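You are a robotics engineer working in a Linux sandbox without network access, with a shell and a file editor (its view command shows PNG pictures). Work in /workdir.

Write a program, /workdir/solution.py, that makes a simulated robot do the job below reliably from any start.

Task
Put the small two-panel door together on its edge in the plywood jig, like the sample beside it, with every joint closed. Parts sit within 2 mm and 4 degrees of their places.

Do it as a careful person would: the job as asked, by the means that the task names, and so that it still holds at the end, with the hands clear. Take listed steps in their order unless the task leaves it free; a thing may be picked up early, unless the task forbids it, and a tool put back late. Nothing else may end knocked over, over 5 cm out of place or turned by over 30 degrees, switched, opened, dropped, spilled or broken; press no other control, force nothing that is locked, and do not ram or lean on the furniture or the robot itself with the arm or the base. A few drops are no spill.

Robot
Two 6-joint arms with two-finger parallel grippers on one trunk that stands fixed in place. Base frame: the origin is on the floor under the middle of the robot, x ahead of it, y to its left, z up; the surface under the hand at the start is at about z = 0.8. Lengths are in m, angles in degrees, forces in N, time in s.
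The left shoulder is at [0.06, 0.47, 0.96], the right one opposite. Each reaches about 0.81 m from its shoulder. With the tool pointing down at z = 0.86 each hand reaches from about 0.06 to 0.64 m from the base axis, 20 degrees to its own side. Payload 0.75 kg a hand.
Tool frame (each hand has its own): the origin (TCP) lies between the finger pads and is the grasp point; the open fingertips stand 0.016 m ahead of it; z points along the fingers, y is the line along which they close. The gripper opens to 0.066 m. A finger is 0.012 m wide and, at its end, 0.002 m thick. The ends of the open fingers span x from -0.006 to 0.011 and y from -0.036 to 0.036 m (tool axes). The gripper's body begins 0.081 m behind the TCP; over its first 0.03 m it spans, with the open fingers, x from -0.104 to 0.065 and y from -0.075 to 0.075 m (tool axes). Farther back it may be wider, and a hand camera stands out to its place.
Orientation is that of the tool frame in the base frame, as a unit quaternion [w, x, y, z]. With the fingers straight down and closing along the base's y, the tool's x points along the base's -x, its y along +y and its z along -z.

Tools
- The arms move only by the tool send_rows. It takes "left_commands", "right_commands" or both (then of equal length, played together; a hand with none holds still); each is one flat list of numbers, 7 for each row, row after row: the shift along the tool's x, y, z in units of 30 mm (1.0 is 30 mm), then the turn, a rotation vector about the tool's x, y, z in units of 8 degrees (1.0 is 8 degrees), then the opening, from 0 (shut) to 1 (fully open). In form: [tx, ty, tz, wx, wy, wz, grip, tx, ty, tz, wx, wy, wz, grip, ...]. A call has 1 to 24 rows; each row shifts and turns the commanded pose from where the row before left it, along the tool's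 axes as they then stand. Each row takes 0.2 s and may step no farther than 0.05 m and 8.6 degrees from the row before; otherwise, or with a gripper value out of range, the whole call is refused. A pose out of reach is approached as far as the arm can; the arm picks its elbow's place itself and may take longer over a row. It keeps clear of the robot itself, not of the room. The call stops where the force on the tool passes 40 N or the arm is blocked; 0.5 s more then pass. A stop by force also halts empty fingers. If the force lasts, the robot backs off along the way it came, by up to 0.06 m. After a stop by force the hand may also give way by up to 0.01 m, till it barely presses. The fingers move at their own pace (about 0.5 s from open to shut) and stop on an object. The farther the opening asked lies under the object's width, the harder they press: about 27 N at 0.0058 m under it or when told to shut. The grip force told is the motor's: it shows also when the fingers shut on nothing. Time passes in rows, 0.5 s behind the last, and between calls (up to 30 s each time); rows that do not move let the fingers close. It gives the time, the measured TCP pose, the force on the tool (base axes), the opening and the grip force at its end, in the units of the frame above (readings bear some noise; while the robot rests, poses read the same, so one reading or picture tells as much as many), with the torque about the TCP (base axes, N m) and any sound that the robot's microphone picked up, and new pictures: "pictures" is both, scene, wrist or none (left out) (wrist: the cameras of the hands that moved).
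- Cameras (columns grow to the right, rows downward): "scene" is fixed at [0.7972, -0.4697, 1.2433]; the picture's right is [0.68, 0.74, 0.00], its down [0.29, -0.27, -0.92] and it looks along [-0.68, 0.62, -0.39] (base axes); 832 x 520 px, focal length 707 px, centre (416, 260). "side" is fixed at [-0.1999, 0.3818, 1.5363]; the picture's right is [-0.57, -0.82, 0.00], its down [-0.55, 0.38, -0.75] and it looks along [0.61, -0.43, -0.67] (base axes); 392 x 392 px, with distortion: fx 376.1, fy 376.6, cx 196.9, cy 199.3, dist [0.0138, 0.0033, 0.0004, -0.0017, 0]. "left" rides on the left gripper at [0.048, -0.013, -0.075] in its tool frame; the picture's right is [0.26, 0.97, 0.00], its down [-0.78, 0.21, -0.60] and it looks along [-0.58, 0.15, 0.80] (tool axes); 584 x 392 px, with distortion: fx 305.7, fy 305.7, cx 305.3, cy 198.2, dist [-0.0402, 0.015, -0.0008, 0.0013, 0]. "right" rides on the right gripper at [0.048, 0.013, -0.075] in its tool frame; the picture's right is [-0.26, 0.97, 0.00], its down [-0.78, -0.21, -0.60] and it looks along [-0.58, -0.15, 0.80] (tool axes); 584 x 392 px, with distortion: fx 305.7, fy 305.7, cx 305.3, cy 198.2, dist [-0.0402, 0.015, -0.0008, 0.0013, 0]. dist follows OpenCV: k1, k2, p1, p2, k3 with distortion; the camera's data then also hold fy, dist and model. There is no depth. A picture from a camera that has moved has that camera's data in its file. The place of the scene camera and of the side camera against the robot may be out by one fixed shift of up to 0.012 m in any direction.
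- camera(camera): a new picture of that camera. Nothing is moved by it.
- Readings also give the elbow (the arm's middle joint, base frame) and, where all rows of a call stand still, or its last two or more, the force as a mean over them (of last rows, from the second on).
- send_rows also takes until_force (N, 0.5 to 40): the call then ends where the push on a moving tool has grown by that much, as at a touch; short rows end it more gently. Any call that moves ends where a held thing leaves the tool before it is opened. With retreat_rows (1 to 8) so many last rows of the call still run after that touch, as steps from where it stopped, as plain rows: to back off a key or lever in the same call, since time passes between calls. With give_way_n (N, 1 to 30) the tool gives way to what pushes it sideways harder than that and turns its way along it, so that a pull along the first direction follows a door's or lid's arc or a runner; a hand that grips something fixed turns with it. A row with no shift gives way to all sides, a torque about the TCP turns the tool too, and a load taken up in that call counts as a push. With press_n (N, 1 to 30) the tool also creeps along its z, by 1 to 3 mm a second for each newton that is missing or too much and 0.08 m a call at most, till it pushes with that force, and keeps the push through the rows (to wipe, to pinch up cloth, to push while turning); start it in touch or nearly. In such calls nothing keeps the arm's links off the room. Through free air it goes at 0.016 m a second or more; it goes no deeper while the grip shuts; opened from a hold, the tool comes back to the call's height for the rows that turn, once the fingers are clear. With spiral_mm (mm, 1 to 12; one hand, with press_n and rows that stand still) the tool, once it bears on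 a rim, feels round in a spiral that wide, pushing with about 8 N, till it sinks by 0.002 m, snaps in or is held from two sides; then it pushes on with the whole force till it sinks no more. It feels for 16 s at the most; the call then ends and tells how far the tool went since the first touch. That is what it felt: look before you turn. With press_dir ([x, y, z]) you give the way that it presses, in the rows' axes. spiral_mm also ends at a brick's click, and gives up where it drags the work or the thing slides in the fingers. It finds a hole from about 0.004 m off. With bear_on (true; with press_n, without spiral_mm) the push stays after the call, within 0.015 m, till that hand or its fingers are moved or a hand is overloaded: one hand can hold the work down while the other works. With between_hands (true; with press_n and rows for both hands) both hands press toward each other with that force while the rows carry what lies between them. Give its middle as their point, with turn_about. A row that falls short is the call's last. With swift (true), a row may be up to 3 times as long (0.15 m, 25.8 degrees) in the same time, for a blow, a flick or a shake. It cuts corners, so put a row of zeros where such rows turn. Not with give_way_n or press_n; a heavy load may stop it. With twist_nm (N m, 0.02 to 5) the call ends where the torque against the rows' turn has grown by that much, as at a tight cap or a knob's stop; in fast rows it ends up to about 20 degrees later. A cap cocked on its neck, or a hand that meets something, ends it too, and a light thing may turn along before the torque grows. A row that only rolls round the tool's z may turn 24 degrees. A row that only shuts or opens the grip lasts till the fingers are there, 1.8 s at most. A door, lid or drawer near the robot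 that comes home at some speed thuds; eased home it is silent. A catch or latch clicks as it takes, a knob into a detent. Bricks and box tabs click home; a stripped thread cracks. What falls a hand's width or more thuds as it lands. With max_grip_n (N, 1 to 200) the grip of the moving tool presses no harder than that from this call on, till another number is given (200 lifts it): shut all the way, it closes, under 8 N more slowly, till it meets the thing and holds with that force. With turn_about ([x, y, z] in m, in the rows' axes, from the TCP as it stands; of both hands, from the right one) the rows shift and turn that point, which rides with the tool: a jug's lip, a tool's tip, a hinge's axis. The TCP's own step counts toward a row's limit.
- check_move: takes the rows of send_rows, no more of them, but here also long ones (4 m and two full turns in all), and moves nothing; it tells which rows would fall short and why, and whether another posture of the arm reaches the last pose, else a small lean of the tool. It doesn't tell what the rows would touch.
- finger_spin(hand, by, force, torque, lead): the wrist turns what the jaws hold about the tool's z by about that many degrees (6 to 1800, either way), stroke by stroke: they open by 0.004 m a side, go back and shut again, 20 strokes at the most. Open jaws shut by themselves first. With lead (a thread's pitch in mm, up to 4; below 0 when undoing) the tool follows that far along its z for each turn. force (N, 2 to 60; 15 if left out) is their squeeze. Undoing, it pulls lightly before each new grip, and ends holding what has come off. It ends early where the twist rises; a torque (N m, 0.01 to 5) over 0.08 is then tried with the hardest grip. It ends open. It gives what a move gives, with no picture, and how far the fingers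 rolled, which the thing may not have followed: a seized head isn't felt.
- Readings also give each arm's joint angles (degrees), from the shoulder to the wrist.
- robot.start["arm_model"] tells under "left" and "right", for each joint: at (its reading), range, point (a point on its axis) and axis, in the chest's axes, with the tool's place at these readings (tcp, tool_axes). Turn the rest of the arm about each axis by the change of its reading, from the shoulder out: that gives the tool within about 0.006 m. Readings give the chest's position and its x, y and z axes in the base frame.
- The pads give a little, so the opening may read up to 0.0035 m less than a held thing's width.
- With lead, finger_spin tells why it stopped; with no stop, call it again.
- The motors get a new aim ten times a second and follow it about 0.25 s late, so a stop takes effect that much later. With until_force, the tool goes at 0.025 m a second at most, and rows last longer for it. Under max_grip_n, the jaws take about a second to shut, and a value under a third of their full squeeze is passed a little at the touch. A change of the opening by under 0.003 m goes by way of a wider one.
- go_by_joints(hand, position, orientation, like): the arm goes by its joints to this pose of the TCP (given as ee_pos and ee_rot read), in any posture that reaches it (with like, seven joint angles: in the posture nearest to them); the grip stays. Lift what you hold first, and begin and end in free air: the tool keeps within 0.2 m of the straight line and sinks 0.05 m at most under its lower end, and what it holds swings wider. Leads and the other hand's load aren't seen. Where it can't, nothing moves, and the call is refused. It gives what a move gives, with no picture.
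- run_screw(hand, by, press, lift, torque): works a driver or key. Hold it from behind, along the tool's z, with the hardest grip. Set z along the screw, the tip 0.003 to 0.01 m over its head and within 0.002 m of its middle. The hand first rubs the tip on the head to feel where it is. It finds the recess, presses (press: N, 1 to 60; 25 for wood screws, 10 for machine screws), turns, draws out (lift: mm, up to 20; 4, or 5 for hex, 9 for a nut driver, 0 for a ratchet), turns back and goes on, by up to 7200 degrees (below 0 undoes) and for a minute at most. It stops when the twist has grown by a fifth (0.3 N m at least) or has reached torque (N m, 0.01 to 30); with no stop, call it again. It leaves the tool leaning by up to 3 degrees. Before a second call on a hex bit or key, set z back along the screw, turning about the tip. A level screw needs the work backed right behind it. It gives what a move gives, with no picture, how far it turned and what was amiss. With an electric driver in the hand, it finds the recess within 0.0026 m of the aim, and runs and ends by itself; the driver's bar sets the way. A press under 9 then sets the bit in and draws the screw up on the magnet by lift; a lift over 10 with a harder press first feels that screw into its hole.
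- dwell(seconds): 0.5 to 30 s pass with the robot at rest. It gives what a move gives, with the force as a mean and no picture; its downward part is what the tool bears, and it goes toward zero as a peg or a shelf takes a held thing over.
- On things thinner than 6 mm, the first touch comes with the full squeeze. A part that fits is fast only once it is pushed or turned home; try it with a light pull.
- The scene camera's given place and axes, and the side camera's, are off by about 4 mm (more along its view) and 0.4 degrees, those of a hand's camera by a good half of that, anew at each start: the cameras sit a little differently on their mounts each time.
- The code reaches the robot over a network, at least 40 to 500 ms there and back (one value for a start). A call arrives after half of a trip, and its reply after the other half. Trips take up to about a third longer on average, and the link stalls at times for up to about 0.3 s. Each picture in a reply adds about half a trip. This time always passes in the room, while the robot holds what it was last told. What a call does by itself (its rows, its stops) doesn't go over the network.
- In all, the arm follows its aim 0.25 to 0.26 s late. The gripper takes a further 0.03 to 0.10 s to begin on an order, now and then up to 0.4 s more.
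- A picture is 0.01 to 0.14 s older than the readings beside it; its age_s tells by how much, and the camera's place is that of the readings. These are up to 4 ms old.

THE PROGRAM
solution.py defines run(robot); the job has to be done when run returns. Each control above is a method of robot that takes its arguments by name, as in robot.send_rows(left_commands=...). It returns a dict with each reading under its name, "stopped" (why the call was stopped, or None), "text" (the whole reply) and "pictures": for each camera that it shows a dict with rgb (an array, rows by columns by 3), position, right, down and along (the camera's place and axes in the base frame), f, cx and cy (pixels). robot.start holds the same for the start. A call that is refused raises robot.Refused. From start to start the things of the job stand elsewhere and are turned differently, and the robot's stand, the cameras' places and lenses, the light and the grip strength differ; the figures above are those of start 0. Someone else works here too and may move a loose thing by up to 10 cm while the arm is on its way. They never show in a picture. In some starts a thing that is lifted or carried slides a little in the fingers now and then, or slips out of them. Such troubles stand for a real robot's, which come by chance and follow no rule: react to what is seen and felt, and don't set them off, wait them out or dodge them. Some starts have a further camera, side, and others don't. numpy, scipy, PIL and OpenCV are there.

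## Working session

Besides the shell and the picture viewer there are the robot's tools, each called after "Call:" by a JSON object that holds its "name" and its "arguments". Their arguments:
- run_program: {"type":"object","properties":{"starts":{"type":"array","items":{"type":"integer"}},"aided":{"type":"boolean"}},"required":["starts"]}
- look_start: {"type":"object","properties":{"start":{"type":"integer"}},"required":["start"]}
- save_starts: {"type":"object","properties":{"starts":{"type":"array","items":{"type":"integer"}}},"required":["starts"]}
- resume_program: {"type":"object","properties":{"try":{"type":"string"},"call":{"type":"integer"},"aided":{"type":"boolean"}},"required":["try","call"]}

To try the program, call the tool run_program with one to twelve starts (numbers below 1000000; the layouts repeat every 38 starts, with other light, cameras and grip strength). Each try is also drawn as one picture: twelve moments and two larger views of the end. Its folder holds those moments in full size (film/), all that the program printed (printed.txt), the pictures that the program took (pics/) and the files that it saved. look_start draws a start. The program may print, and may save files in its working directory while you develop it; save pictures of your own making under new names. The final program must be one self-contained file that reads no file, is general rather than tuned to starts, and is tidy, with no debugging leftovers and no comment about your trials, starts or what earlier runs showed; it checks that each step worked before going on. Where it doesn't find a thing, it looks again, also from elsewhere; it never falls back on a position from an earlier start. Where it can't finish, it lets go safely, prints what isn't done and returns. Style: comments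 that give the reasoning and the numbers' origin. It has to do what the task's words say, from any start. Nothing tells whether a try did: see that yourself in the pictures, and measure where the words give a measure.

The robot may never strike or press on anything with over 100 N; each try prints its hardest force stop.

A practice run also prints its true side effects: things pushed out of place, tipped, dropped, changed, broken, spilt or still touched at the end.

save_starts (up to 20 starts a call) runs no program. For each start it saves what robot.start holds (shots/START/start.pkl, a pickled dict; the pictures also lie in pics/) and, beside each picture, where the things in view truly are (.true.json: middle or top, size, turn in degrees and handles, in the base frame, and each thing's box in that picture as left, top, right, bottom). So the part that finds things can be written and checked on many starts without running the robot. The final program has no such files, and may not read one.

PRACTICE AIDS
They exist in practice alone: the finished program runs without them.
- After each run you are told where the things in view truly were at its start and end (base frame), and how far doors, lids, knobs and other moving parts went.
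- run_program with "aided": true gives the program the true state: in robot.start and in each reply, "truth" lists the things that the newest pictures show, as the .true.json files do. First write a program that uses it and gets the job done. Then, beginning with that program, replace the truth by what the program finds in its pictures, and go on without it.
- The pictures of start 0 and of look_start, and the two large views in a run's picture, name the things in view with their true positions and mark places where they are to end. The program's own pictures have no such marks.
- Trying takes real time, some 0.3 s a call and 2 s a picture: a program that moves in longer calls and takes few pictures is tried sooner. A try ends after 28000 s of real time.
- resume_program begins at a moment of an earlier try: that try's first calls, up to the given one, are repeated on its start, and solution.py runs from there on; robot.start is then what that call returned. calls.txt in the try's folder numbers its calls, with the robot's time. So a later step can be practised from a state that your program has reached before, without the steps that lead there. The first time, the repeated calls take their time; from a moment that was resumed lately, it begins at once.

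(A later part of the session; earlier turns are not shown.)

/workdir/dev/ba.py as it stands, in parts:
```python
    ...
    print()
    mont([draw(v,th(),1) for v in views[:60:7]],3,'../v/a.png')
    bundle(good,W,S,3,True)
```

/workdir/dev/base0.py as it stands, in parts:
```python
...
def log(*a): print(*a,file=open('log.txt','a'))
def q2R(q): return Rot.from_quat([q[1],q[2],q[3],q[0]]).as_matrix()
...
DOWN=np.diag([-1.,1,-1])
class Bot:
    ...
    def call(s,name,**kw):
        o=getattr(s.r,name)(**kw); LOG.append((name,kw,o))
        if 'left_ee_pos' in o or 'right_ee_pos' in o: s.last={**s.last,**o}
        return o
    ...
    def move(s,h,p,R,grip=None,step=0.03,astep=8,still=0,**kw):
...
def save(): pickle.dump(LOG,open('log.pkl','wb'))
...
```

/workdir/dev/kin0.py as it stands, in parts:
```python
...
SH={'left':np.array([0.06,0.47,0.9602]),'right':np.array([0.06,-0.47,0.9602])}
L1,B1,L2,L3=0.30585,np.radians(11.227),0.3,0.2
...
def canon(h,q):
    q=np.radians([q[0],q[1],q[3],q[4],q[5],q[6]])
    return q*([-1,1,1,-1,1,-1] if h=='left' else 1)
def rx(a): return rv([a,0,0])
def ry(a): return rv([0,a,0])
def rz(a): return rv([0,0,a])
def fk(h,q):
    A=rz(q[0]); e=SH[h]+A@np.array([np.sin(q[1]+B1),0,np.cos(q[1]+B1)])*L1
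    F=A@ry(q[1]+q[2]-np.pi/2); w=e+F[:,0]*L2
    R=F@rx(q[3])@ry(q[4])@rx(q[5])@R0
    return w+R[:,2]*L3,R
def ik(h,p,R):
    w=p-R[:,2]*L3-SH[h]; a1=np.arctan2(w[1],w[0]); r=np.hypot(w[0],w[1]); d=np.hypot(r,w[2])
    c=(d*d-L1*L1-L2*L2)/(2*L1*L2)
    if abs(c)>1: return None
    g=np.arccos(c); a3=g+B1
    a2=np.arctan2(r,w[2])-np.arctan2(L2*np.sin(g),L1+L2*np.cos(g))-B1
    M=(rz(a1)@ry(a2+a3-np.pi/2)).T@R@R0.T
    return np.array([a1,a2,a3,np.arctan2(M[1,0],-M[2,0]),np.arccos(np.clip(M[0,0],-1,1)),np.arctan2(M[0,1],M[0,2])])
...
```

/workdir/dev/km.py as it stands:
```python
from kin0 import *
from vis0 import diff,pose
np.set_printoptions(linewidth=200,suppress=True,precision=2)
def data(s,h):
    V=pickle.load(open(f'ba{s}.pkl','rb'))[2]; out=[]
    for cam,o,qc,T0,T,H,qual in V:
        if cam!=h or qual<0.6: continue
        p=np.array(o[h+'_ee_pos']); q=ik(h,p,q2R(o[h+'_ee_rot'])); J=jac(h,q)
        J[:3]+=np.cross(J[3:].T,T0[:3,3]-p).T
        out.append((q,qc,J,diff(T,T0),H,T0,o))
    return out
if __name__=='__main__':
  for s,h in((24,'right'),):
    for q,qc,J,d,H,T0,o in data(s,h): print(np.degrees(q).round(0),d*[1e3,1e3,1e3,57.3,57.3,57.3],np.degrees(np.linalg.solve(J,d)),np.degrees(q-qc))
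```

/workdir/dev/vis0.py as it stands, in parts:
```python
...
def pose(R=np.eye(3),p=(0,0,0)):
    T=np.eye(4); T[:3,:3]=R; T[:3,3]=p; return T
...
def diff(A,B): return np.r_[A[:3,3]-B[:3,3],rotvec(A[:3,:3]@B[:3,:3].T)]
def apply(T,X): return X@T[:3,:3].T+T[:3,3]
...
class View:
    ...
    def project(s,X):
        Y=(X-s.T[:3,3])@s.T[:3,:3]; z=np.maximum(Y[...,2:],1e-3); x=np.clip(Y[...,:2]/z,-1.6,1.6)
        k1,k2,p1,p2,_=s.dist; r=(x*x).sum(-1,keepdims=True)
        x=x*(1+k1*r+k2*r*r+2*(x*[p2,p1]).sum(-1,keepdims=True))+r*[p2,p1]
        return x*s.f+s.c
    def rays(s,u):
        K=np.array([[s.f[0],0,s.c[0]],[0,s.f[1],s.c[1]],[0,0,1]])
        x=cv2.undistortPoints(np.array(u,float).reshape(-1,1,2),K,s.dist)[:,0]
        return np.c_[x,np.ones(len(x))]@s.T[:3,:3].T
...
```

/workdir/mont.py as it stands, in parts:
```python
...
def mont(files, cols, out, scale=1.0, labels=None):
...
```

```bash
cd /workdir/dev; cat > km2.py <<'EOF'
from km import *
def sk(r): return np.array([[0,-r[2],r[1]],[r[2],0,-r[0]],[-r[1],r[0],0]])
def grav(h,q):
    # rough gravity torques on joints 2..5 (unit: about N m)
    def U(q):
        A=rz(q[0]); e=A@np.array([np.sin(q[1]+B1),0,np.cos(q[1]+B1)])*L1
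        F=A@ry(q[1]+q[2]-np.pi/2); w=e+F[:,0]*L2; p,R=fk(h,q)
        return 9.8*(0.8*e[2]*0.7+0.75*(e[2]+w[2])/2+0.8*(w+R[:,2]*0.07)[2])
    return np.array([-(U(q+d)-U(q))/1e-5 for d in np.eye(6)*1e-5])
def feats(h,q,qc,J,T0,use):
    F={}; p=T0[:3,3]; Rt=fk(h,q)[1]; g=grav(h,q)
    F['off']=(J,[.03]*6)
    B=np.eye(6); B[:3,3:]=-sk(p-SH[h]); F['base']=(B,[.004]*3+[.02]*3)
    M=np.zeros((6,6)); M[:3,:3]=Rt; M[3:,3:]=Rt; F['mount']=(M,[.003]*3+[.005]*3)
    F['grav']=((J*g)[:,1:5],[.004,.004,.02,.02])
    F['gain']=(J*(q-np.radians([0,15,85,0,80,0])),[.01]*6)
    F['sin']=(np.c_[J*np.sin(q),J*np.cos(q)],[.01]*12)
    F['sin2']=(np.c_[J*np.sin(2*q),J*np.cos(2*q)],[.005]*12)
    F['lag']=(J*(q-qc),[.5]*6)
    F['sgn']=(J*np.sign(q-qc),[.005]*6)
    F['gsgn']=((J*np.tanh(g/0.05))[:,3:5],[.01]*2)
    A=rz(q[0]); U=A@ry(q[1]); Fo=A@ry(q[1]+q[2]-np.pi/2); Fw=Fo@rx(q[3]); Fv=Fw@ry(q[4])
    e=SH[h]+A@np.array([np.sin(q[1]+B1),0,np.cos(q[1]+B1)])*L1; w=e+Fo[:,0]*L2
    def lk(R,o):
        B=np.eye(6); B[:3,3:]=-sk(p-o); M=np.zeros((6,6)); M[:3,:3]=R; M[3:,3:]=R; return B@M
    Ls=[lk(A,SH[h]),lk(U,e),lk(Fo,w),lk(Fw,w),lk(Fv,w)]
    F['len']=(np.concatenate([l[:,:3] for l in Ls],1),[.002]*15)
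    F['twist']=(np.concatenate([l[:,3:] for l in Ls],1),[.005]*15)
    return np.concatenate([F[k][0] for k in use],1),np.concatenate([F[k][1] for k in use])
def fit(D,h,use):
    A=[feats(h,q,qc,J,T0,use) for q,qc,J,d,H,T0,o in D]; sig=A[0][1]; A=[a[0] for a in A]
    N=np.diag(np.array([3e-4]*3+[.002]*3)**2)
    Wt=[np.linalg.inv(np.linalg.inv(x[4])+N) for x in D]
    Hs=[a.T@w@a for a,w in zip(A,Wt)]; bs=[a.T@w@x[3] for a,w,x in zip(A,Wt,D)]
    H=sum(Hs)+np.diag(1/sig**2); b=sum(bs); x=np.linalg.solve(H,b); E=[]
    for a,hh,bb,dd in zip(A,Hs,bs,D):
        e=dd[3]-a@np.linalg.solve(H-hh,b-bb); Rt=fk(h,dd[0])[1]
        e[:3]+=np.cross(e[3:],Rt@[-.048,0,.075]); E.append(e)
    return x,np.array(E)*[1e3,1e3,1e3,57.3,57.3,57.3]
if __name__=='__main__':
  DD={(s,h):data(s,h) for s in(1,12,24) for h in('right','left')}
  for use in(['off','mount'],['base','mount'],['off','base','mount'],['off','base','mount','grav'],['off','base','mount','grav','gain'],['off','base','mount','grav','sin'],['off','base','mount','grav','lag'],['off','base','mount','grav','sgn'],['off','base','mount','grav','gsgn'],['off','base','mount','grav','len'],['off','base','mount','grav','twist'],['off','base','mount','grav','len','twist','sin','sin2','gain','lag','gsgn']):
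    E=np.concatenate([fit(D,h,use)[1] for (s,h),D in DD.items()]); print(use,1.48*np.median(np.abs(E),0))
  for (s,h),D in DD.items():
    x,E=fit(D,h,['off','base','mount','grav']); print(s,h,'off',np.degrees(x[:6]),'base',x[6:9]*1e3,np.degrees(x[9:12]),'mount',x[12:15]*1e3,np.degrees(x[15:18]),'g',np.degrees(x[18:]))
EOF
python3 km2.py
```

```text
['off', 'mount'] [1.45 1.08 0.98 0.23 0.31 0.13]
['base', 'mount'] [1.95 2.39 3.7  1.09 0.82 0.64]
['off', 'base', 'mount'] [0.36 0.33 0.35 0.08 0.09 0.04]
['off', 'base', 'mount', 'grav'] [0.35 0.28 0.35 0.08 0.09 0.04]
['off', 'base', 'mount', 'grav', 'gain'] [0.4  0.29 0.36 0.08 0.09 0.05]
['off', 'base', 'mount', 'grav', 'sin'] [0.37 0.31 0.4  0.08 0.09 0.04]
['off', 'base', 'mount', 'grav', 'lag'] [0.34 0.31 0.35 0.08 0.09 0.04]
['off', 'base', 'mount', 'grav', 'sgn'] [0.33 0.32 0.34 0.08 0.09 0.04]
['off', 'base', 'mount', 'grav', 'gsgn'] [0.35 0.28 0.35 0.07 0.09 0.04]
['off', 'base', 'mount', 'grav', 'len'] [0.35 0.33 0.38 0.07 0.09 0.04]
['off', 'base', 'mount', 'grav', 'twist'] [0.31 0.28 0.36 0.08 0.09 0.04]
['off', 'base', 'mount', 'grav', 'len', 'twist', 'sin', 'sin2', 'gain', 'lag', 'gsgn'] [0.38 0.37 0.36 0.08 0.1  0.05]
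1 right off [ 0.   -0.26 -0.08 -0.04  0.16 -0.75] base [-0.67  0.31 -1.21] [0.03 0.32 0.  ] mount [-2.45  0.13 -1.71] [ 0.12 -0.16 -0.03] g [-0.01 -0.   -0.06 -0.1 ]
1 left off [ 0.14 -0.76 -0.63 -0.43 -2.84 -0.35] base [-15.23  -0.24  -1.28] [0.04 1.   0.06] mount [ 4.55 -0.65 -3.45] [-0.03  0.08 -0.02] g [ 0.01 -0.01 -0.15 -0.13]
12 right off [-0.47 -0.07  0.25  2.13  0.53 -0.42] base [-0.53 -2.8  -2.91] [ 0.04  0.27 -0.21] mount [ 0.85 -1.17  2.95] [ 0.32 -0.14 -0.01] g [-0.02 -0.25  0.04 -0.03]
12 left off [-0.65 -0.05 -0.55  3.18 -0.67  0.58] base [-1.86 -2.83  0.88] [ 0.23 -0.03 -0.29] mount [ 1.93  0.5  -1.78] [-0.04  0.03  0.01] g [ 0.01  0.17  0.03 -0.28]
24 right off [ 0.24 -0.09  0.39 -1.18  2.22 -2.01] base [ 8.06  1.16 -0.12] [-0.08  0.2   0.11] mount [ 1.16 -0.66 -1.61] [-0.22  0.01 -0.06] g [-0.01 -0.11  0.27  0.05]
24 left off [ 0.62 -0.02 -0.14 -2.36  3.06 -0.92] base [11.76  1.65  0.14] [-0.24 -0.18  0.28] mount [-3.2   0.95  7.46] [-0.02 -0.   -0.02] g [ 0.01  0.14 -0.2  -0.43]
```

```bash
cd /workdir
cat > solution.py <<'EOF'
import sys; sys.path.insert(0,'/workdir/dev')
from kin0 import *
def run(robot):
    b=Bot(robot); h='right'; c=robot.start['pictures']['scene']
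    try:
        b.move('left',[0.3,0.45,1.15],DOWN)
        p=c['position']+0.5*c['along']+0.10*c['down']
        z=c['down']
        for y,g in((c['right'],1),(c['right'],0.),(c['along'],1)):
            R=np.c_[np.cross(y,z),y,z]; R=Rot.from_matrix(R).as_matrix()
            b.move(h,p,R,grip=g,still=3,pictures='both')
    finally: save()
EOF
```

```text
(no output)
```

Call:
{"name": "run_program", "arguments": {"starts": [1], "aided": true}}

```text
start 1: the program ran to its end; ended at 13 s after 4 calls; force stops 0; side effects: none; picture: runs/007_start1/film.png
truly, at the start (base frame, m): door stile middle [0.383, -0.073, 0.817], turned -90.0 degrees; end rail middle [0.379, -0.434, 0.809], turned -51.0 degrees; end rail middle [0.471, -0.253, 0.809], turned 106.0 degrees; cross rail middle [0.379, -0.437, 0.827], turned -166.0 degrees; raised panel middle [0.332, 0.17, 0.861], turned -90.0 degrees; raised panel middle [0.388, 0.17, 0.861], turned -90.0 degrees; door stile middle [0.313, -0.05, 0.817], turned -93.0 degrees; sample door middle [0.495, 0.22, 0.897], turned -90.0 degrees
truly, at the end (base frame, m): door stile middle [0.383, -0.073, 0.817], turned -90.0 degrees; end rail middle [0.379, -0.434, 0.809], turned -51.0 degrees; end rail middle [0.471, -0.253, 0.809], turned 106.0 degrees; cross rail middle [0.379, -0.437, 0.827], turned -166.0 degrees; raised panel middle [0.332, 0.17, 0.861], turned -90.0 degrees; raised panel middle [0.388, 0.17, 0.861], turned -90.0 degrees; door stile middle [0.313, -0.05, 0.817], turned -93.0 degrees; dyed maple slat middle [0.609, -0.595, 0.828], turned -90.0 degrees; small pigeonhole drawer middle [0.79, -0.202, 0.857], turned -1.0 degrees; stained dye brush middle [0.834, -0.369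, 0.809], turned -2.0 degrees; nail strip middle [0.962, -0.465, 0.825], turned -92.0 degrees; small framed panel middle [0.83, -0.075, 0.892], turned -94.0 degrees; sample door middle [0.495, 0.22, 0.897], turned -90.0 degrees; paper-wrapped board middle [0.752, 0.012, 0.815], turned -90.0 degrees
```

```bash
cd /workdir/dev; cat ../runs/007_start1/log.txt; cat > g.py <<'EOF'
from kin0 import *
from vis0 import *
import sys; sys.path.insert(0,'..'); from mont import mont
L=pickle.load(open('../runs/007_start1/log.pkl','rb')); ims=[]
Vs=pickle.load(open('ba1.pkl','rb'))[2]; Tsc=[v[4] for v in Vs if v[0]=='scene'][0]
for k,(n,kw,o) in enumerate([l for l in L[1:] if l[2].get('pictures')]):
    v=View(o['pictures']['scene']); v.T=Tsc
    T=pose(q2R(o['right_ee_rot']),o['right_ee_pos'])
    a=np.arange(-130,130,0.5)/1e3; z=np.arange(-280,30,0.5)/1e3; A,Z=np.meshgrid(a,z)
    X=np.stack([0*A,A,Z] if k<2 else [A,0*A,Z],-1); u=np.float32(v.project(apply(T,X.reshape(-1,3))).reshape(*A.shape,2))
    im=cv2.remap(np.uint8(255*(v.rgb[...,::-1]/255.)**0.55),u[...,0],u[...,1],cv2.INTER_CUBIC)
    for g in range(-120,130,20): cv2.line(im,((g+130)*2,0),((g+130)*2,620),(0,200,0) if g else (0,0,255),1); cv2.putText(im,str(g),((g+130)*2-14,12),0,.35,(0,255,255))
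    for g in range(-260,30,20): cv2.line(im,(0,(g+280)*2),(520,(g+280)*2),(0,200,0) if g else (0,0,255),1); cv2.putText(im,str(g),(0,(g+280)*2),0,.35,(0,255,255))
    ims.append(im)
mont(ims,3,'../v/a.png',scale=1.15)
EOF
python3 g.py
```

```text
left t 3.4 err mm [ 0.7  2.5 -5.4] deg [-0.8   0.69  0.23] F [0.7, 0.1, -3.7] gap 0.066 [3.5, -19.7, 0.0, 93.9, 0.9, 106.5, 3.9]
right t 6.9 err mm [-1.2  0.7  0. ] deg [0.41 0.51 0.07] F [-9.9, -0.7, -1.8] gap 0.066 [12.2, 38.5, 0.0, 57.7, -12.8, 72.6, 49.9]
right t 8.9 err mm [-0.4  1.   0.2] deg [0.41 0.15 0.1 ] F [0.9, -0.4, 0.9] gap 0.0 [12.2, 38.5, 0.0, 57.7, -12.8, 72.3, 49.9]
right t 12.8 err mm [ 0.1 -0.4 -0.1] deg [ 0.22  0.2  -0.32] F [-5.8, -2.2, 0.0] gap 0.066 [12.2, 38.6, 0.0, 57.5, -13.3, 72.4, -39.5]
```

View /workdir/v/a.png

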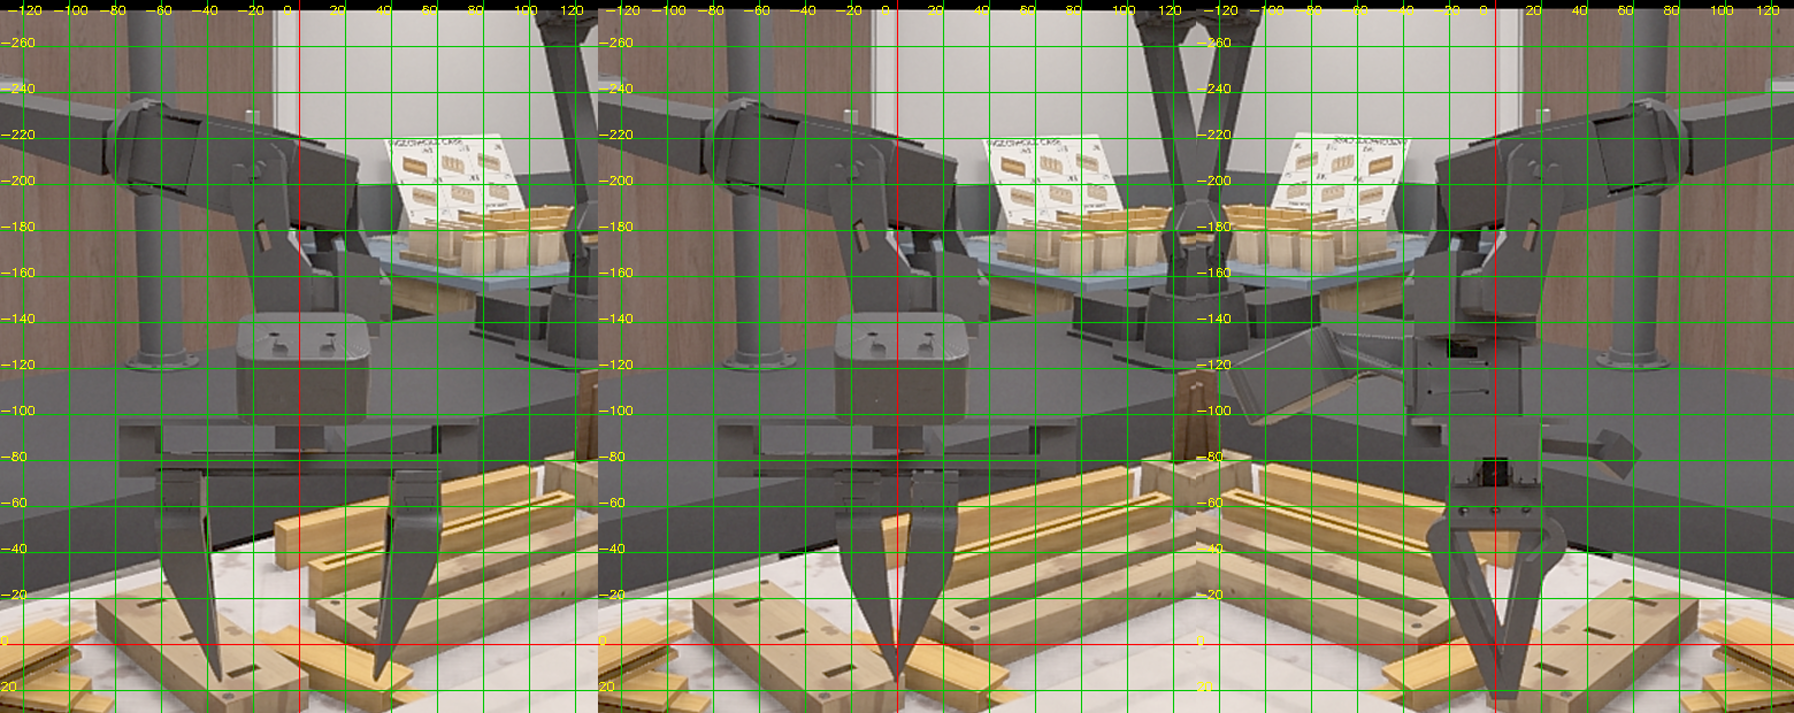

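```bash
cd /workdir/dev
cat > a1.py <<'EOF'
from kin0 import *
np.set_printoptions(linewidth=200,suppress=True,precision=2)
rec=pickle.load(open(f'../runs/004_start2/rec.pkl','rb'))
for i in list(range(1,28)):
    tag,h,q,o=rec[i]; qm=ik(h,np.array(o[h+'_ee_pos']),q2R(o[h+'_ee_rot'])); p,R=fk(h,q)
    print(tag,np.degrees(q-rec[0][2])[0].round(2),np.degrees(qm-q),np.degrees(canon(h,o[h+'_joint angles'])-q),(np.array(o[h+'_ee_pos'])-p)*1e3)
# lag against direction over the long moves
for s in (1,12,24):
    st,rec=pickle.load(open(f'../runs/005_start{s}/rec.pkl','rb'))
    for h in SH:
        r=[x for x in rec if x[0]==h]; Q=np.array([x[1] for x in r]); M=np.array([ik(h,np.array(x[2][h+'_ee_pos']),q2R(x[2][h+'_ee_rot'])) for x in r])
        E=np.degrees(M-Q)[1:]; D=np.degrees(np.diff(Q,axis=0))
        print(s,h,'  '.join(f'{np.median(E[D[:,j]>3,j]):.2f}/{np.median(E[D[:,j]<-3,j]):.2f}({np.std(E[D[:,j]>3,j]):.2f})' for j in range(6)))
EOF
python3 a1.py
```

```text
stay 0.0 [-0.12 -0.24 -0.47 -0.42  0.28  0.32] [-0.12 -0.24 -0.48 -0.42  0.27  0.22] [ 2.1 -1.2  4.7]
stay 0.0 [-0.12 -0.27 -0.34 -0.4   0.15  0.18] [-0.12 -0.24 -0.38 -0.32  0.17  0.22] [ 1.9 -1.2  4.2]
step 0.25 [-0.29 -0.17 -0.47 -0.02  0.19 -0.26] [-0.27 -0.19 -0.43 -0.07  0.22 -0.23] [ 2.46 -1.03  4.13]
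step 0.5 [ 0.01 -0.22 -0.54 -0.42  0.32  0.28] [-0.02 -0.24 -0.58 -0.32  0.27  0.12] [ 1.56 -0.22  4.83]
step 0.75 [-0.11 -0.42 -0.23 -0.46 -0.    0.14] [-0.17 -0.39 -0.33 -0.37  0.12 -0.03] [ 2.08 -1.26  4.9 ]
step 1.0 [-0.18 -0.46 -0.28 -0.23 -0.14 -0.08] [-0.22 -0.34 -0.38 -0.22 -0.03 -0.08] [ 2.43 -0.67  5.63]
step 1.25 [ 0.   -0.45 -0.24 -0.5  -0.36  0.26] [ 0.03 -0.39 -0.43 -0.47 -0.18  0.17] [2.41 0.27 5.52]
step 1.5 [-0.25 -0.38 -0.22 -0.01 -0.   -0.04] [-0.22 -0.34 -0.28 -0.02  0.07 -0.08] [ 1.91 -0.94  4.39]
step 2.0 [-0.13 -0.4  -0.5  -0.48 -0.01  0.04] [-0.12 -0.44 -0.38 -0.52 -0.13  0.02] [ 3.2  -0.35  6.1 ]
step 2.5 [-0.01 -0.47 -0.42 -0.5  -0.01  0.2 ] [-0.02 -0.44 -0.38 -0.52 -0.03  0.12] [2.38 0.12 6.18]
step 3.0 [ 0.01 -0.36 -0.57 -0.6  -0.03  0.01] [ 0.08 -0.34 -0.58 -0.62 -0.03  0.02] [3.15 0.66 6.1 ]
step 2.75 [ 0.27 -0.07 -0.31 -0.24  0.36  0.24] [ 0.23 -0.09 -0.23 -0.17  0.32  0.17] [-0.9   1.02  2.06]
step 2.5 [ 0.29  0.19 -0.04  0.    0.49  0.25] [0.28 0.16 0.02 0.08 0.47 0.12] [-2.62  0.52 -1.62]
step 2.25 [0.25 0.39 0.26 0.1  0.59 0.27] [0.23 0.41 0.17 0.13 0.62 0.17] [-3.72 -0.63 -5.04]
step 2.0 [ 0.18  0.71  0.12 -0.07  0.75  0.19] [ 0.18  0.66  0.22 -0.12  0.67  0.12] [-2.8  -1.15 -6.9 ]
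step 1.75 [ 0.25  0.87  0.44 -0.04  0.25  0.29] [0.23 0.91 0.37 0.03 0.32 0.27] [-2.96 -0.42 -9.69]
step 1.5 [0.15 1.08 0.53 0.01 0.44 0.26] [0.18 1.06 0.52 0.08 0.47 0.22] [ -3.19  -1.44 -12.11]
step 1.25 [ 0.23  1.08  0.41 -0.01  0.43  0.39] [ 0.23  1.11  0.37 -0.07  0.52  0.37] [ -3.09  -0.53 -11.48]
step 1.0 [ 0.24  1.07  0.42 -0.12  0.33  0.48] [ 0.28  1.16  0.32 -0.02  0.47  0.42] [ -2.67  -0.47 -11.47]
step 0.5 [0.34 1.11 0.46 0.09 0.55 0.22] [0.38 1.16 0.32 0.08 0.67 0.12] [ -4.14   0.18 -12.37]
step 0.0 [0.2  1.09 0.47 0.13 0.67 0.14] [0.28 1.16 0.42 0.08 0.77 0.22] [ -3.6  -0.7 -12.6]
step -0.5 [ 0.26  1.    0.45 -0.12  0.36  0.32] [ 0.18  0.96  0.42 -0.12  0.37  0.22] [ -2.54  -0.01 -11.46]
step -1.0 [0.24 1.07 0.57 0.1  0.32 0.3 ] [0.18 1.06 0.52 0.18 0.37 0.22] [ -2.94   0.35 -12.96]
step -0.5 [-0.17  0.54 -0.03 -0.12  0.08 -0.06] [-0.22  0.56  0.02 -0.02  0.07 -0.18] [ 1.56 -1.01 -4.36]
step 0.0 [-0.11  0.01 -0.47 -0.28  0.1  -0.21] [-0.02  0.06 -0.48 -0.42  0.17  0.02] [ 2.3 -0.2  2.8]
step 0.5 [ 0.06 -0.42 -0.5  -0.63  0.06  0.25] [-0.02 -0.44 -0.48 -0.52  0.07  0.02] [ 2.06 -0.02  6.53]
step 1.0 [-0.05 -0.24 -0.75 -0.35  0.16 -0.13] [-0.02 -0.24 -0.78 -0.42  0.27 -0.08] [2.73 0.63 6.43]
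1 left -0.18/-0.09(0.57)  -0.75/0.31(0.27)  0.06/0.59(0.22)  -0.01/0.10(0.24)  -0.05/-0.07(0.18)  -0.25/0.14(0.26)
1 right -0.21/-0.14(0.19)  -0.10/1.08(0.37)  -0.25/0.15(0.22)  -0.01/-0.03(0.43)  -0.20/0.22(0.41)  -0.32/0.06(0.36)
12 left -0.09/0.11(0.19)  -0.18/0.54(0.35)  -0.42/0.20(0.26)  -0.09/0.05(0.34)  -0.19/0.15(0.20)  -0.45/0.14(0.26)
12 right -0.13/0.03(0.35)  0.19/0.82(0.33)  -0.56/-0.56(0.37)  0.22/0.21(0.34)  0.09/0.35(0.27)  -0.45/-0.10(0.29)
24 left -0.25/-0.06(0.46)  -0.52/0.15(0.14)  -0.37/0.42(0.22)  -0.06/0.25(0.19)  0.09/0.34(0.22)  -0.33/-0.06(0.33)
24 right -0.10/-0.02(0.16)  0.04/0.86(0.38)  -0.36/-0.22(0.22)  0.01/0.23(0.48)  0.16/0.24(0.37)  -0.41/-0.05(0.33)
```

```bash
mkdir -p /workdir/src; cd /workdir/src; cat > p1_geometry.py <<'EOF'
import itertools

import cv2
import numpy as np
from scipy.spatial.transform import Rotation

MM = 0.001
DEG = np.pi / 180
BENCH = 0.8
EX, EY, EZ = np.eye(3)


class Setback(Exception):
    """A step did not work out; the job looks at things afresh and tries again."""


# --------------------------------------------------------------------------------------
# Poses (4 x 4 matrices; most helpers also take stacks of them)
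# --------------------------------------------------------------------------------------

def unit(v):
    return v / np.maximum(np.linalg.norm(v, axis=-1, keepdims=True), 1e-12)


def skew(v):
    return np.cross(np.eye(3), np.asarray(v, float)[..., None, :])


def rot(vector):
    angle = np.linalg.norm(vector, axis=-1)[..., None, None]
    k = skew(unit(np.asarray(vector, float)))
    return np.eye(3) + np.sin(angle) * k + (1 - np.cos(angle)) * (k @ k)


def pose(R=np.eye(3), p=(0, 0, 0)):
    T = np.zeros(np.broadcast_shapes(np.shape(R)[:-2], np.shape(p)[:-1]) + (4, 4))
    T[..., :3, :3], T[..., :3, 3], T[..., 3, 3] = R, p, 1
    return T


def inverse(T):
    back = np.swapaxes(T[..., :3, :3], -1, -2)
    return pose(back, -(back @ T[..., :3, 3:])[..., 0])


def apply(T, points):
    return points @ np.swapaxes(T[..., :3, :3], -1, -2) + T[..., None, :3, 3]


def moved(T, shift):
    return pose(T[..., :3, :3], T[..., :3, 3] + shift)


def nudge(T, step):
    """Shifts T by step[:3] and turns it about its own origin by step[3:]."""
    return pose(rot(step[..., 3:]) @ T[..., :3, :3], T[..., :3, 3] + step[..., :3])


def step_to(T, goal):
    """The step that nudges T onto goal."""
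    turn = Rotation.from_matrix(goal[:3, :3] @ T[:3, :3].T).as_rotvec()
    return np.r_[goal[:3, 3] - T[:3, 3], turn]


def lever(arm):
    """How a point at `arm` from a frame's origin shifts with that frame's step (3 x 6)."""
    return np.concatenate([np.broadcast_to(np.eye(3), np.shape(arm) + (3,)), -skew(arm)], -1)


def spread(mm, degrees):
    return np.r_[np.ones(3) * mm * MM, np.ones(3) * degrees * DEG]


def box(x, y, z):
    """Low and high corner in metres from three sizes (centred) or ranges in millimetres."""
    return np.array([(-v / 2, v / 2) if np.isscalar(v) else v for v in (x, y, z)], float).T * MM


def skin(boxes, pitch):
    """Points on the faces of boxes, at most `pitch` apart."""
    points = []
    for low, high in boxes:
        axes = [np.linspace(a, b, int(np.ceil((b - a) / pitch)) + 1) for a, b in zip(low, high)]
        grid = np.stack(np.meshgrid(*axes), -1).reshape(-1, 3)
        points.append(grid[((grid == low) | (grid == high)).any(1)])
    return np.concatenate(points)


def distance(points, solids):
    """Signed distance of points to the nearest of solids, a list of (boxes, pose)."""
    flat = np.float32(points).reshape(-1, 3)
    nearest = np.full(len(flat), 1, np.float32)
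    for boxes, T in solids:
        local = np.float32(T[:3, :3].T) @ (flat - np.float32(T[:3, 3])).T
        for low, high in np.float32(boxes):
            out = np.maximum(low[:, None] - local, local - high[:, None])
            beyond = np.maximum(out, 0)
            gap = np.sqrt((beyond * beyond).sum(0)) + np.minimum(out.max(0), 0)
            nearest = np.minimum(nearest, gap)
    return nearest.reshape(np.shape(points)[:-1])


def cast(eye, rays, solids):
    """For rays eye + t * ray: the t at which each first meets a solid, and which one."""
    depth, which = np.full(len(rays), np.inf), np.full(len(rays), -1)

    def entry(origin, slope, low, high):
        a, b = (low - origin)[:, None] * slope, (high - origin)[:, None] * slope
        near, far = np.minimum(a, b).max(0), np.maximum(a, b).min(0)
        return np.where((near < far) & (near > 0), near, np.inf)

    for n, (boxes, T) in enumerate(solids):
        origin, slope = (eye - T[:3, 3]) @ T[:3, :3], 1 / (T[:3, :3].T @ rays.T + 1e-12)
        low, high = boxes[:, 0].min(0), boxes[:, 1].max(0)
        within = ((low < origin) & (origin < high)).all()
        k = np.flatnonzero(within | (entry(origin, slope, low, high) < depth))
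        if len(k):
            t = np.min([entry(origin, slope[:, k], *b) for b in boxes], 0)
            nearer = t < depth[k]
            depth[k[nearer]], which[k[nearer]] = t[nearer], n
    return depth, which


# --------------------------------------------------------------------------------------
# The shapes of the parts and fixtures
# --------------------------------------------------------------------------------------

class Shape:
    """Boxes minus holes, with sample points every 1.5 mm along all outer edges.

    Rounded edges show `ease` mm inside the sharp ones.
    """

    def __init__(self, wood, solids, holes=(), ease=0.0):
        self.wood, self.ease, self.bulk = wood, ease * MM, np.array(solids)
        self.half = np.abs(self.bulk).max((0, 1))
        self.skin = skin(solids, 12 * MM)
        self.corners = skin(solids, 1.0)
        cuts = [np.unique(np.round([b[:, k] for b in [*solids, *holes]], 7)) for k in range(3)]
        cells = np.stack(np.meshgrid(*[(c[1:] + c[:-1]) / 2 for c in cuts], indexing="ij"), -1)
        full = np.zeros(cells.shape[:3], bool)
        for group, value in ((solids, True), (holes, False)):
            for low, high in group:
                full[((cells > low) & (cells < high)).all(-1)] = value
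        self.boxes = np.array(list(self._merge(cuts, full)))
        rows = np.array(list(self._edges(cuts, full)))
        points, self.along, self.face_a, self.face_b = np.split(rows[:, :12], 4, 1)
        self.points = points - self.ease * (self.face_a + self.face_b)
        self.edge, self.rank = rows[:, 12:14].T.astype(int)
        self.to_corner = rows[:, 14]

    @staticmethod
    def _merge(cuts, full):
        """Covers the full cells with few boxes, each grown as far as it goes."""
        todo = full.copy()
        while todo.any():
            low = np.argwhere(todo)[0]
            high = low + 1
            for k, (end, way) in itertools.product(range(3), ((high, 1), (low, -1))):
                while low[k] >= 0 and high[k] <= full.shape[k] \
                        and full[tuple(map(slice, low, high))].all():
                    end[k] += way
                end[k] -= way
            todo[tuple(map(slice, low, high))] = False
            yield [[cuts[k][end[k]] for k in range(3)] for end in (low, high)]

    @staticmethod
    def _edges(cuts, full):
        """An outer edge runs where just one of the four cells round a grid line is full."""
        axes, padded, number = np.eye(3), np.pad(full, 1), 0
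        for k, a, b in ((0, 1, 2), (1, 2, 0), (2, 0, 1)):
            for i, j, c in itertools.product(range(len(cuts[a])), range(len(cuts[b])), range(4)):
                four = padded.transpose(a, b, k)[i:i + 2, j:j + 2].reshape(4, -1)
                ends = np.flatnonzero(np.diff(np.int8(four[c] & (four.sum(0) == 1))))
                for start, stop in cuts[k][ends].reshape(-1, 2):
                    count, number = int((stop - start) / (1.5 * MM)), number + 1
                    for n in range(count):
                        s = (stop - start) * (n + 0.5) / count
                        point = axes[a] * cuts[a][i] + axes[b] * cuts[b][j] + axes[k] * (start + s)
                        yield [*point, *axes[k], *axes[a] * (1 - 2 * (c // 2)),
                               *axes[b] * (1 - 2 * (c % 2)), number, n - count // 2,
                               min(s, stop - start - s)]


# Sizes in mm, measured from the hand cameras' pictures to about 0.2 mm. Every part's axes
# are those it has in the door: x along the stiles, y through the door, z up. The grooves
# are 6.4 wide for tenons and panel tongues of about 5.3, which leaves half a millimetre a side.
GROOVE = 6.4
STILE = Shape("maple", [box(260, 18, 35)],
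              [box(244.4, GROOVE, (9.3, 17.5))]
              + [box(x, GROOVE, (-2.5, 17.5)) for x in ((-122.2, -102.8), 18.6, (102.8, 122.2))])
END_RAIL = Shape("maple", [box(35, 18, 100), box(18.4, 5.2, 138)],
                 [box((9.2, 17.5), GROOVE, 100)], ease=0.35)
CROSS_RAIL = Shape("maple", [box(34, 18, 100), box(17.6, 5.2, 138)],
                   [box(x, GROOVE, 100) for x in ((8.8, 17), (-17, -8.8))], ease=0.35)
PANEL = Shape("walnut", [box(93, 5.3, 115), box(68.5, 13, 90.5)], ease=0.3)
JIG = Shape("ply", [box(296, 67.4, (0, 27.6))], [box(261.6, 20, (8, 27.6))], ease=0.15)
PANEL_RACK = Shape("ply", [box(125, 100, (0, 35.8))],
                   [box(96.3, y, (4, 35.8)) for y in ((-35.2, -20.8), (20.8, 35.2))], ease=0.15)
RAIL_RACK = Shape("ply", [box(170, 60, (0, 23.8))],
                  [box((x - 3.8, x + 3.8), 21, (4, 23.8)) for x in (-58, 0, 58)], ease=0.15)
SAMPLE = Shape("maple", [box(260, 18, (12, 182))],
               [box(x, y, (47, 147)) for x in ((-95, -17), (17, 95)) for y in ((-9, -3), (3, 9))],
               ease=0.1)
SLAT = Shape("maple", [box(540, 80, (22, 34))], ease=0.2)
RAILS = (END_RAIL, CROSS_RAIL)
EOF
cat > p2_body.py <<'EOF'


# --------------------------------------------------------------------------------------
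# The arm's kinematics and outline
# --------------------------------------------------------------------------------------

# From robot.start["arm_model"]: upper arm (with its crank), forearm, wrist centre to TCP.
# Both arms are described with the right one's joint signs, from the shoulder.
UPPER, CRANK, FOREARM, HAND = 0.30585, 11.227 * DEG, 0.3, 0.2
TOOL_AT_ZERO = rot(90 * DEG * EY)
# Joint ranges less a margin; the elbow stays bent and the wrist off its singular straight.
JOINT_RANGE = np.array([[-165, -90, 26, -165, 14, -168], [165, 66, 168, 165, 121, 168]]) * DEG


def links(q):
    """Elbow, wrist centre, tool pose and joint axes for joint angles q (..., 6)."""
    def turn(axis, angle):
        return rot(angle[..., None] * axis)

    waist = turn(EZ, q[..., 0])
    elbow = (waist @ turn(EY, q[..., 1] + CRANK))[..., 2] * UPPER
    forearm = waist @ turn(EY, q[..., 1] + q[..., 2] - 90 * DEG)
    wrist = elbow + forearm[..., 0] * FOREARM
    hand = forearm @ turn(EX, q[..., 3]) @ turn(EY, q[..., 4])
    tool = pose(hand @ turn(EX, q[..., 5]) @ TOOL_AT_ZERO, wrist + hand[..., 0] * HAND)
    axes = [waist[..., 2], waist[..., 1], waist[..., 1], forearm[..., 0], hand[..., 1], hand[..., 0]]
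    return elbow, wrist, tool, axes


def forward(q):
    return links(q)[2]


def jacobian(q):
    elbow, wrist, tool, axes = links(q)
    arms = tool[:3, 3] - np.array([0 * elbow, 0 * elbow, elbow, wrist, wrist, wrist])
    return np.c_[np.cross(axes, arms), axes].T


def joints_for(T):
    """Joint angles for tool poses; beyond its reach the arm comes out straight."""
    wrist = T[..., :3, 3] - T[..., :3, 2] * HAND
    waist, out = np.arctan2(wrist[..., 1], wrist[..., 0]), np.hypot(wrist[..., 0], wrist[..., 1])
    cosine = ((wrist * wrist).sum(-1) - UPPER ** 2 - FOREARM ** 2) / (2 * UPPER * FOREARM)
    bend = np.arccos(np.clip(cosine, -1, 1))
    lean = np.arctan2(out, wrist[..., 2]) \
        - np.arctan2(FOREARM * np.sin(bend), UPPER + FOREARM * np.cos(bend))
    forearm = rot(waist[..., None] * EZ) @ rot((lean + bend - 90 * DEG)[..., None] * EY)
    M = np.swapaxes(forearm, -1, -2) @ T[..., :3, :3] @ TOOL_AT_ZERO.T
    return np.stack([waist, lean - CRANK, bend + CRANK, np.arctan2(M[..., 1, 0], -M[..., 2, 0]),
                     np.arccos(np.clip(M[..., 0, 0], -1, 1)),
                     np.arctan2(M[..., 0, 1], M[..., 0, 2])], -1)


def leeway(q):
    """How far the joint nearest to the end of its range is from it."""
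    return np.minimum(q - JOINT_RANGE[0], JOINT_RANGE[1] - q).min(-1)


OPEN = 66 * MM
TIP = 16 * MM
# The gripper's outline in tool axes (mm), from the task's figures and side-on pictures of it.
# A finger's cross-sections: z, x from and to, and y from and to beyond half the opening.
FINGER = np.array([[16, -3, 8, 0, 2.5], [11, -5, 10, 0.4, 4.5], [5, -7, 12, 0.9, 7],
                   [-3, -10, 15, 1.5, 10], [-13, -14, 18, 2.3, 14], [-27, -20, 24, 3.4, 20],
                   [-44, -28, 30, 4.8, 26], [-58, -24, 24, 6, 27], [-75, -21, 21, 6, 27]]) * MM
# The fingers' rail, the motor, the housing on -x, the hand camera on +x and the wrist.
HOUSING = np.array([box((-37, 21), 152, (-98, -74)), box((-39, 20), 64, (-145, -98)),
                    box((-113, -39), 54, (-138, -92)), box((21, 65), 50, (-94, -70)),
                    box(60, 60, (-200, -145))])
HOUSING_SKIN = skin(HOUSING, 26 * MM)
LINK_RADIUS = 42 * MM


def finger_points(gap):
    return np.array([(x, side * (gap / 2 + y), z) for z, x0, x1, y0, y1 in FINGER
                     for x in (x0, (x0 + x1) / 2, x1) for y in (y0, y1) for side in (1, -1)])


def gripper_points(gap):
    return np.r_[finger_points(gap), HOUSING_SKIN]


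def gripper_boxes(gap):
    boxes = list(HOUSING)
    for (a, b), side in itertools.product(zip(FINGER, FINGER[1:]), (1, -1)):
        _, x0, x1, y0, y1 = (a + b) / 2
        inner, outer = side * (gap / 2 + y0), side * (gap / 2 + y1)
        boxes.append([[x0, min(inner, outer), b[0]], [x1, max(inner, outer), a[0]]])
    return np.array(boxes)
EOF
cd ../dev; python3 - <<'EOF'
import pickle,numpy as np,cv2
from vis0 import *
# triangulate the robot platform's front top edge and the bench's front edge from two scene pictures
import sys
ims=[]
for s in (1,12):
    V=pickle.load(open(f'ba{s}.pkl','rb'))[2]; st,rec=pickle.load(open(f'../runs/005_start{s}/rec.pkl','rb'))
    T=[v[4] for v in V if v[0]=='scene'][0]; v=View([r[2] for r in rec if 'scene' in r[2]['pictures']][0]['pictures']['scene']); v.T=T
    sd=[t for t in st['truth'] if t['name']=='sample door'][0]['centre']
    im=np.uint8(255*(v.rgb[...,::-1]/255.)**0.6).copy()
    def line(a,b,c):
        u=v.project(np.linspace(a,b,40)); [cv2.circle(im,tuple(int(k) for k in p),1,c,-1) for p in u]
    line([.165,-.6,.832],[.165,.6,.832],(0,255,0)); line([.195,-.6,.85],[.195,.6,.85],(0,0,255))
    line([sd[0]-.245,-.6,.8],[sd[0]-.245,.6,.8],(255,0,0))
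    line([sd[0]+.057,sd[1]-.531,.831],[sd[0]+.057,sd[1]+.115,.831],(255,0,255)); line([sd[0]+.057,sd[1]-.531,.80],[sd[0]+.4,sd[1]-.531,.80],(255,0,255))
    line([sd[0]+.075,sd[1]-.545,.834],[sd[0]+.075,sd[1]-1.085,.834],(255,255,0))
    ims.append(im)
cv2.imwrite('../v/a.png',np.hstack(ims))
EOF
```

```text
(no output)
```

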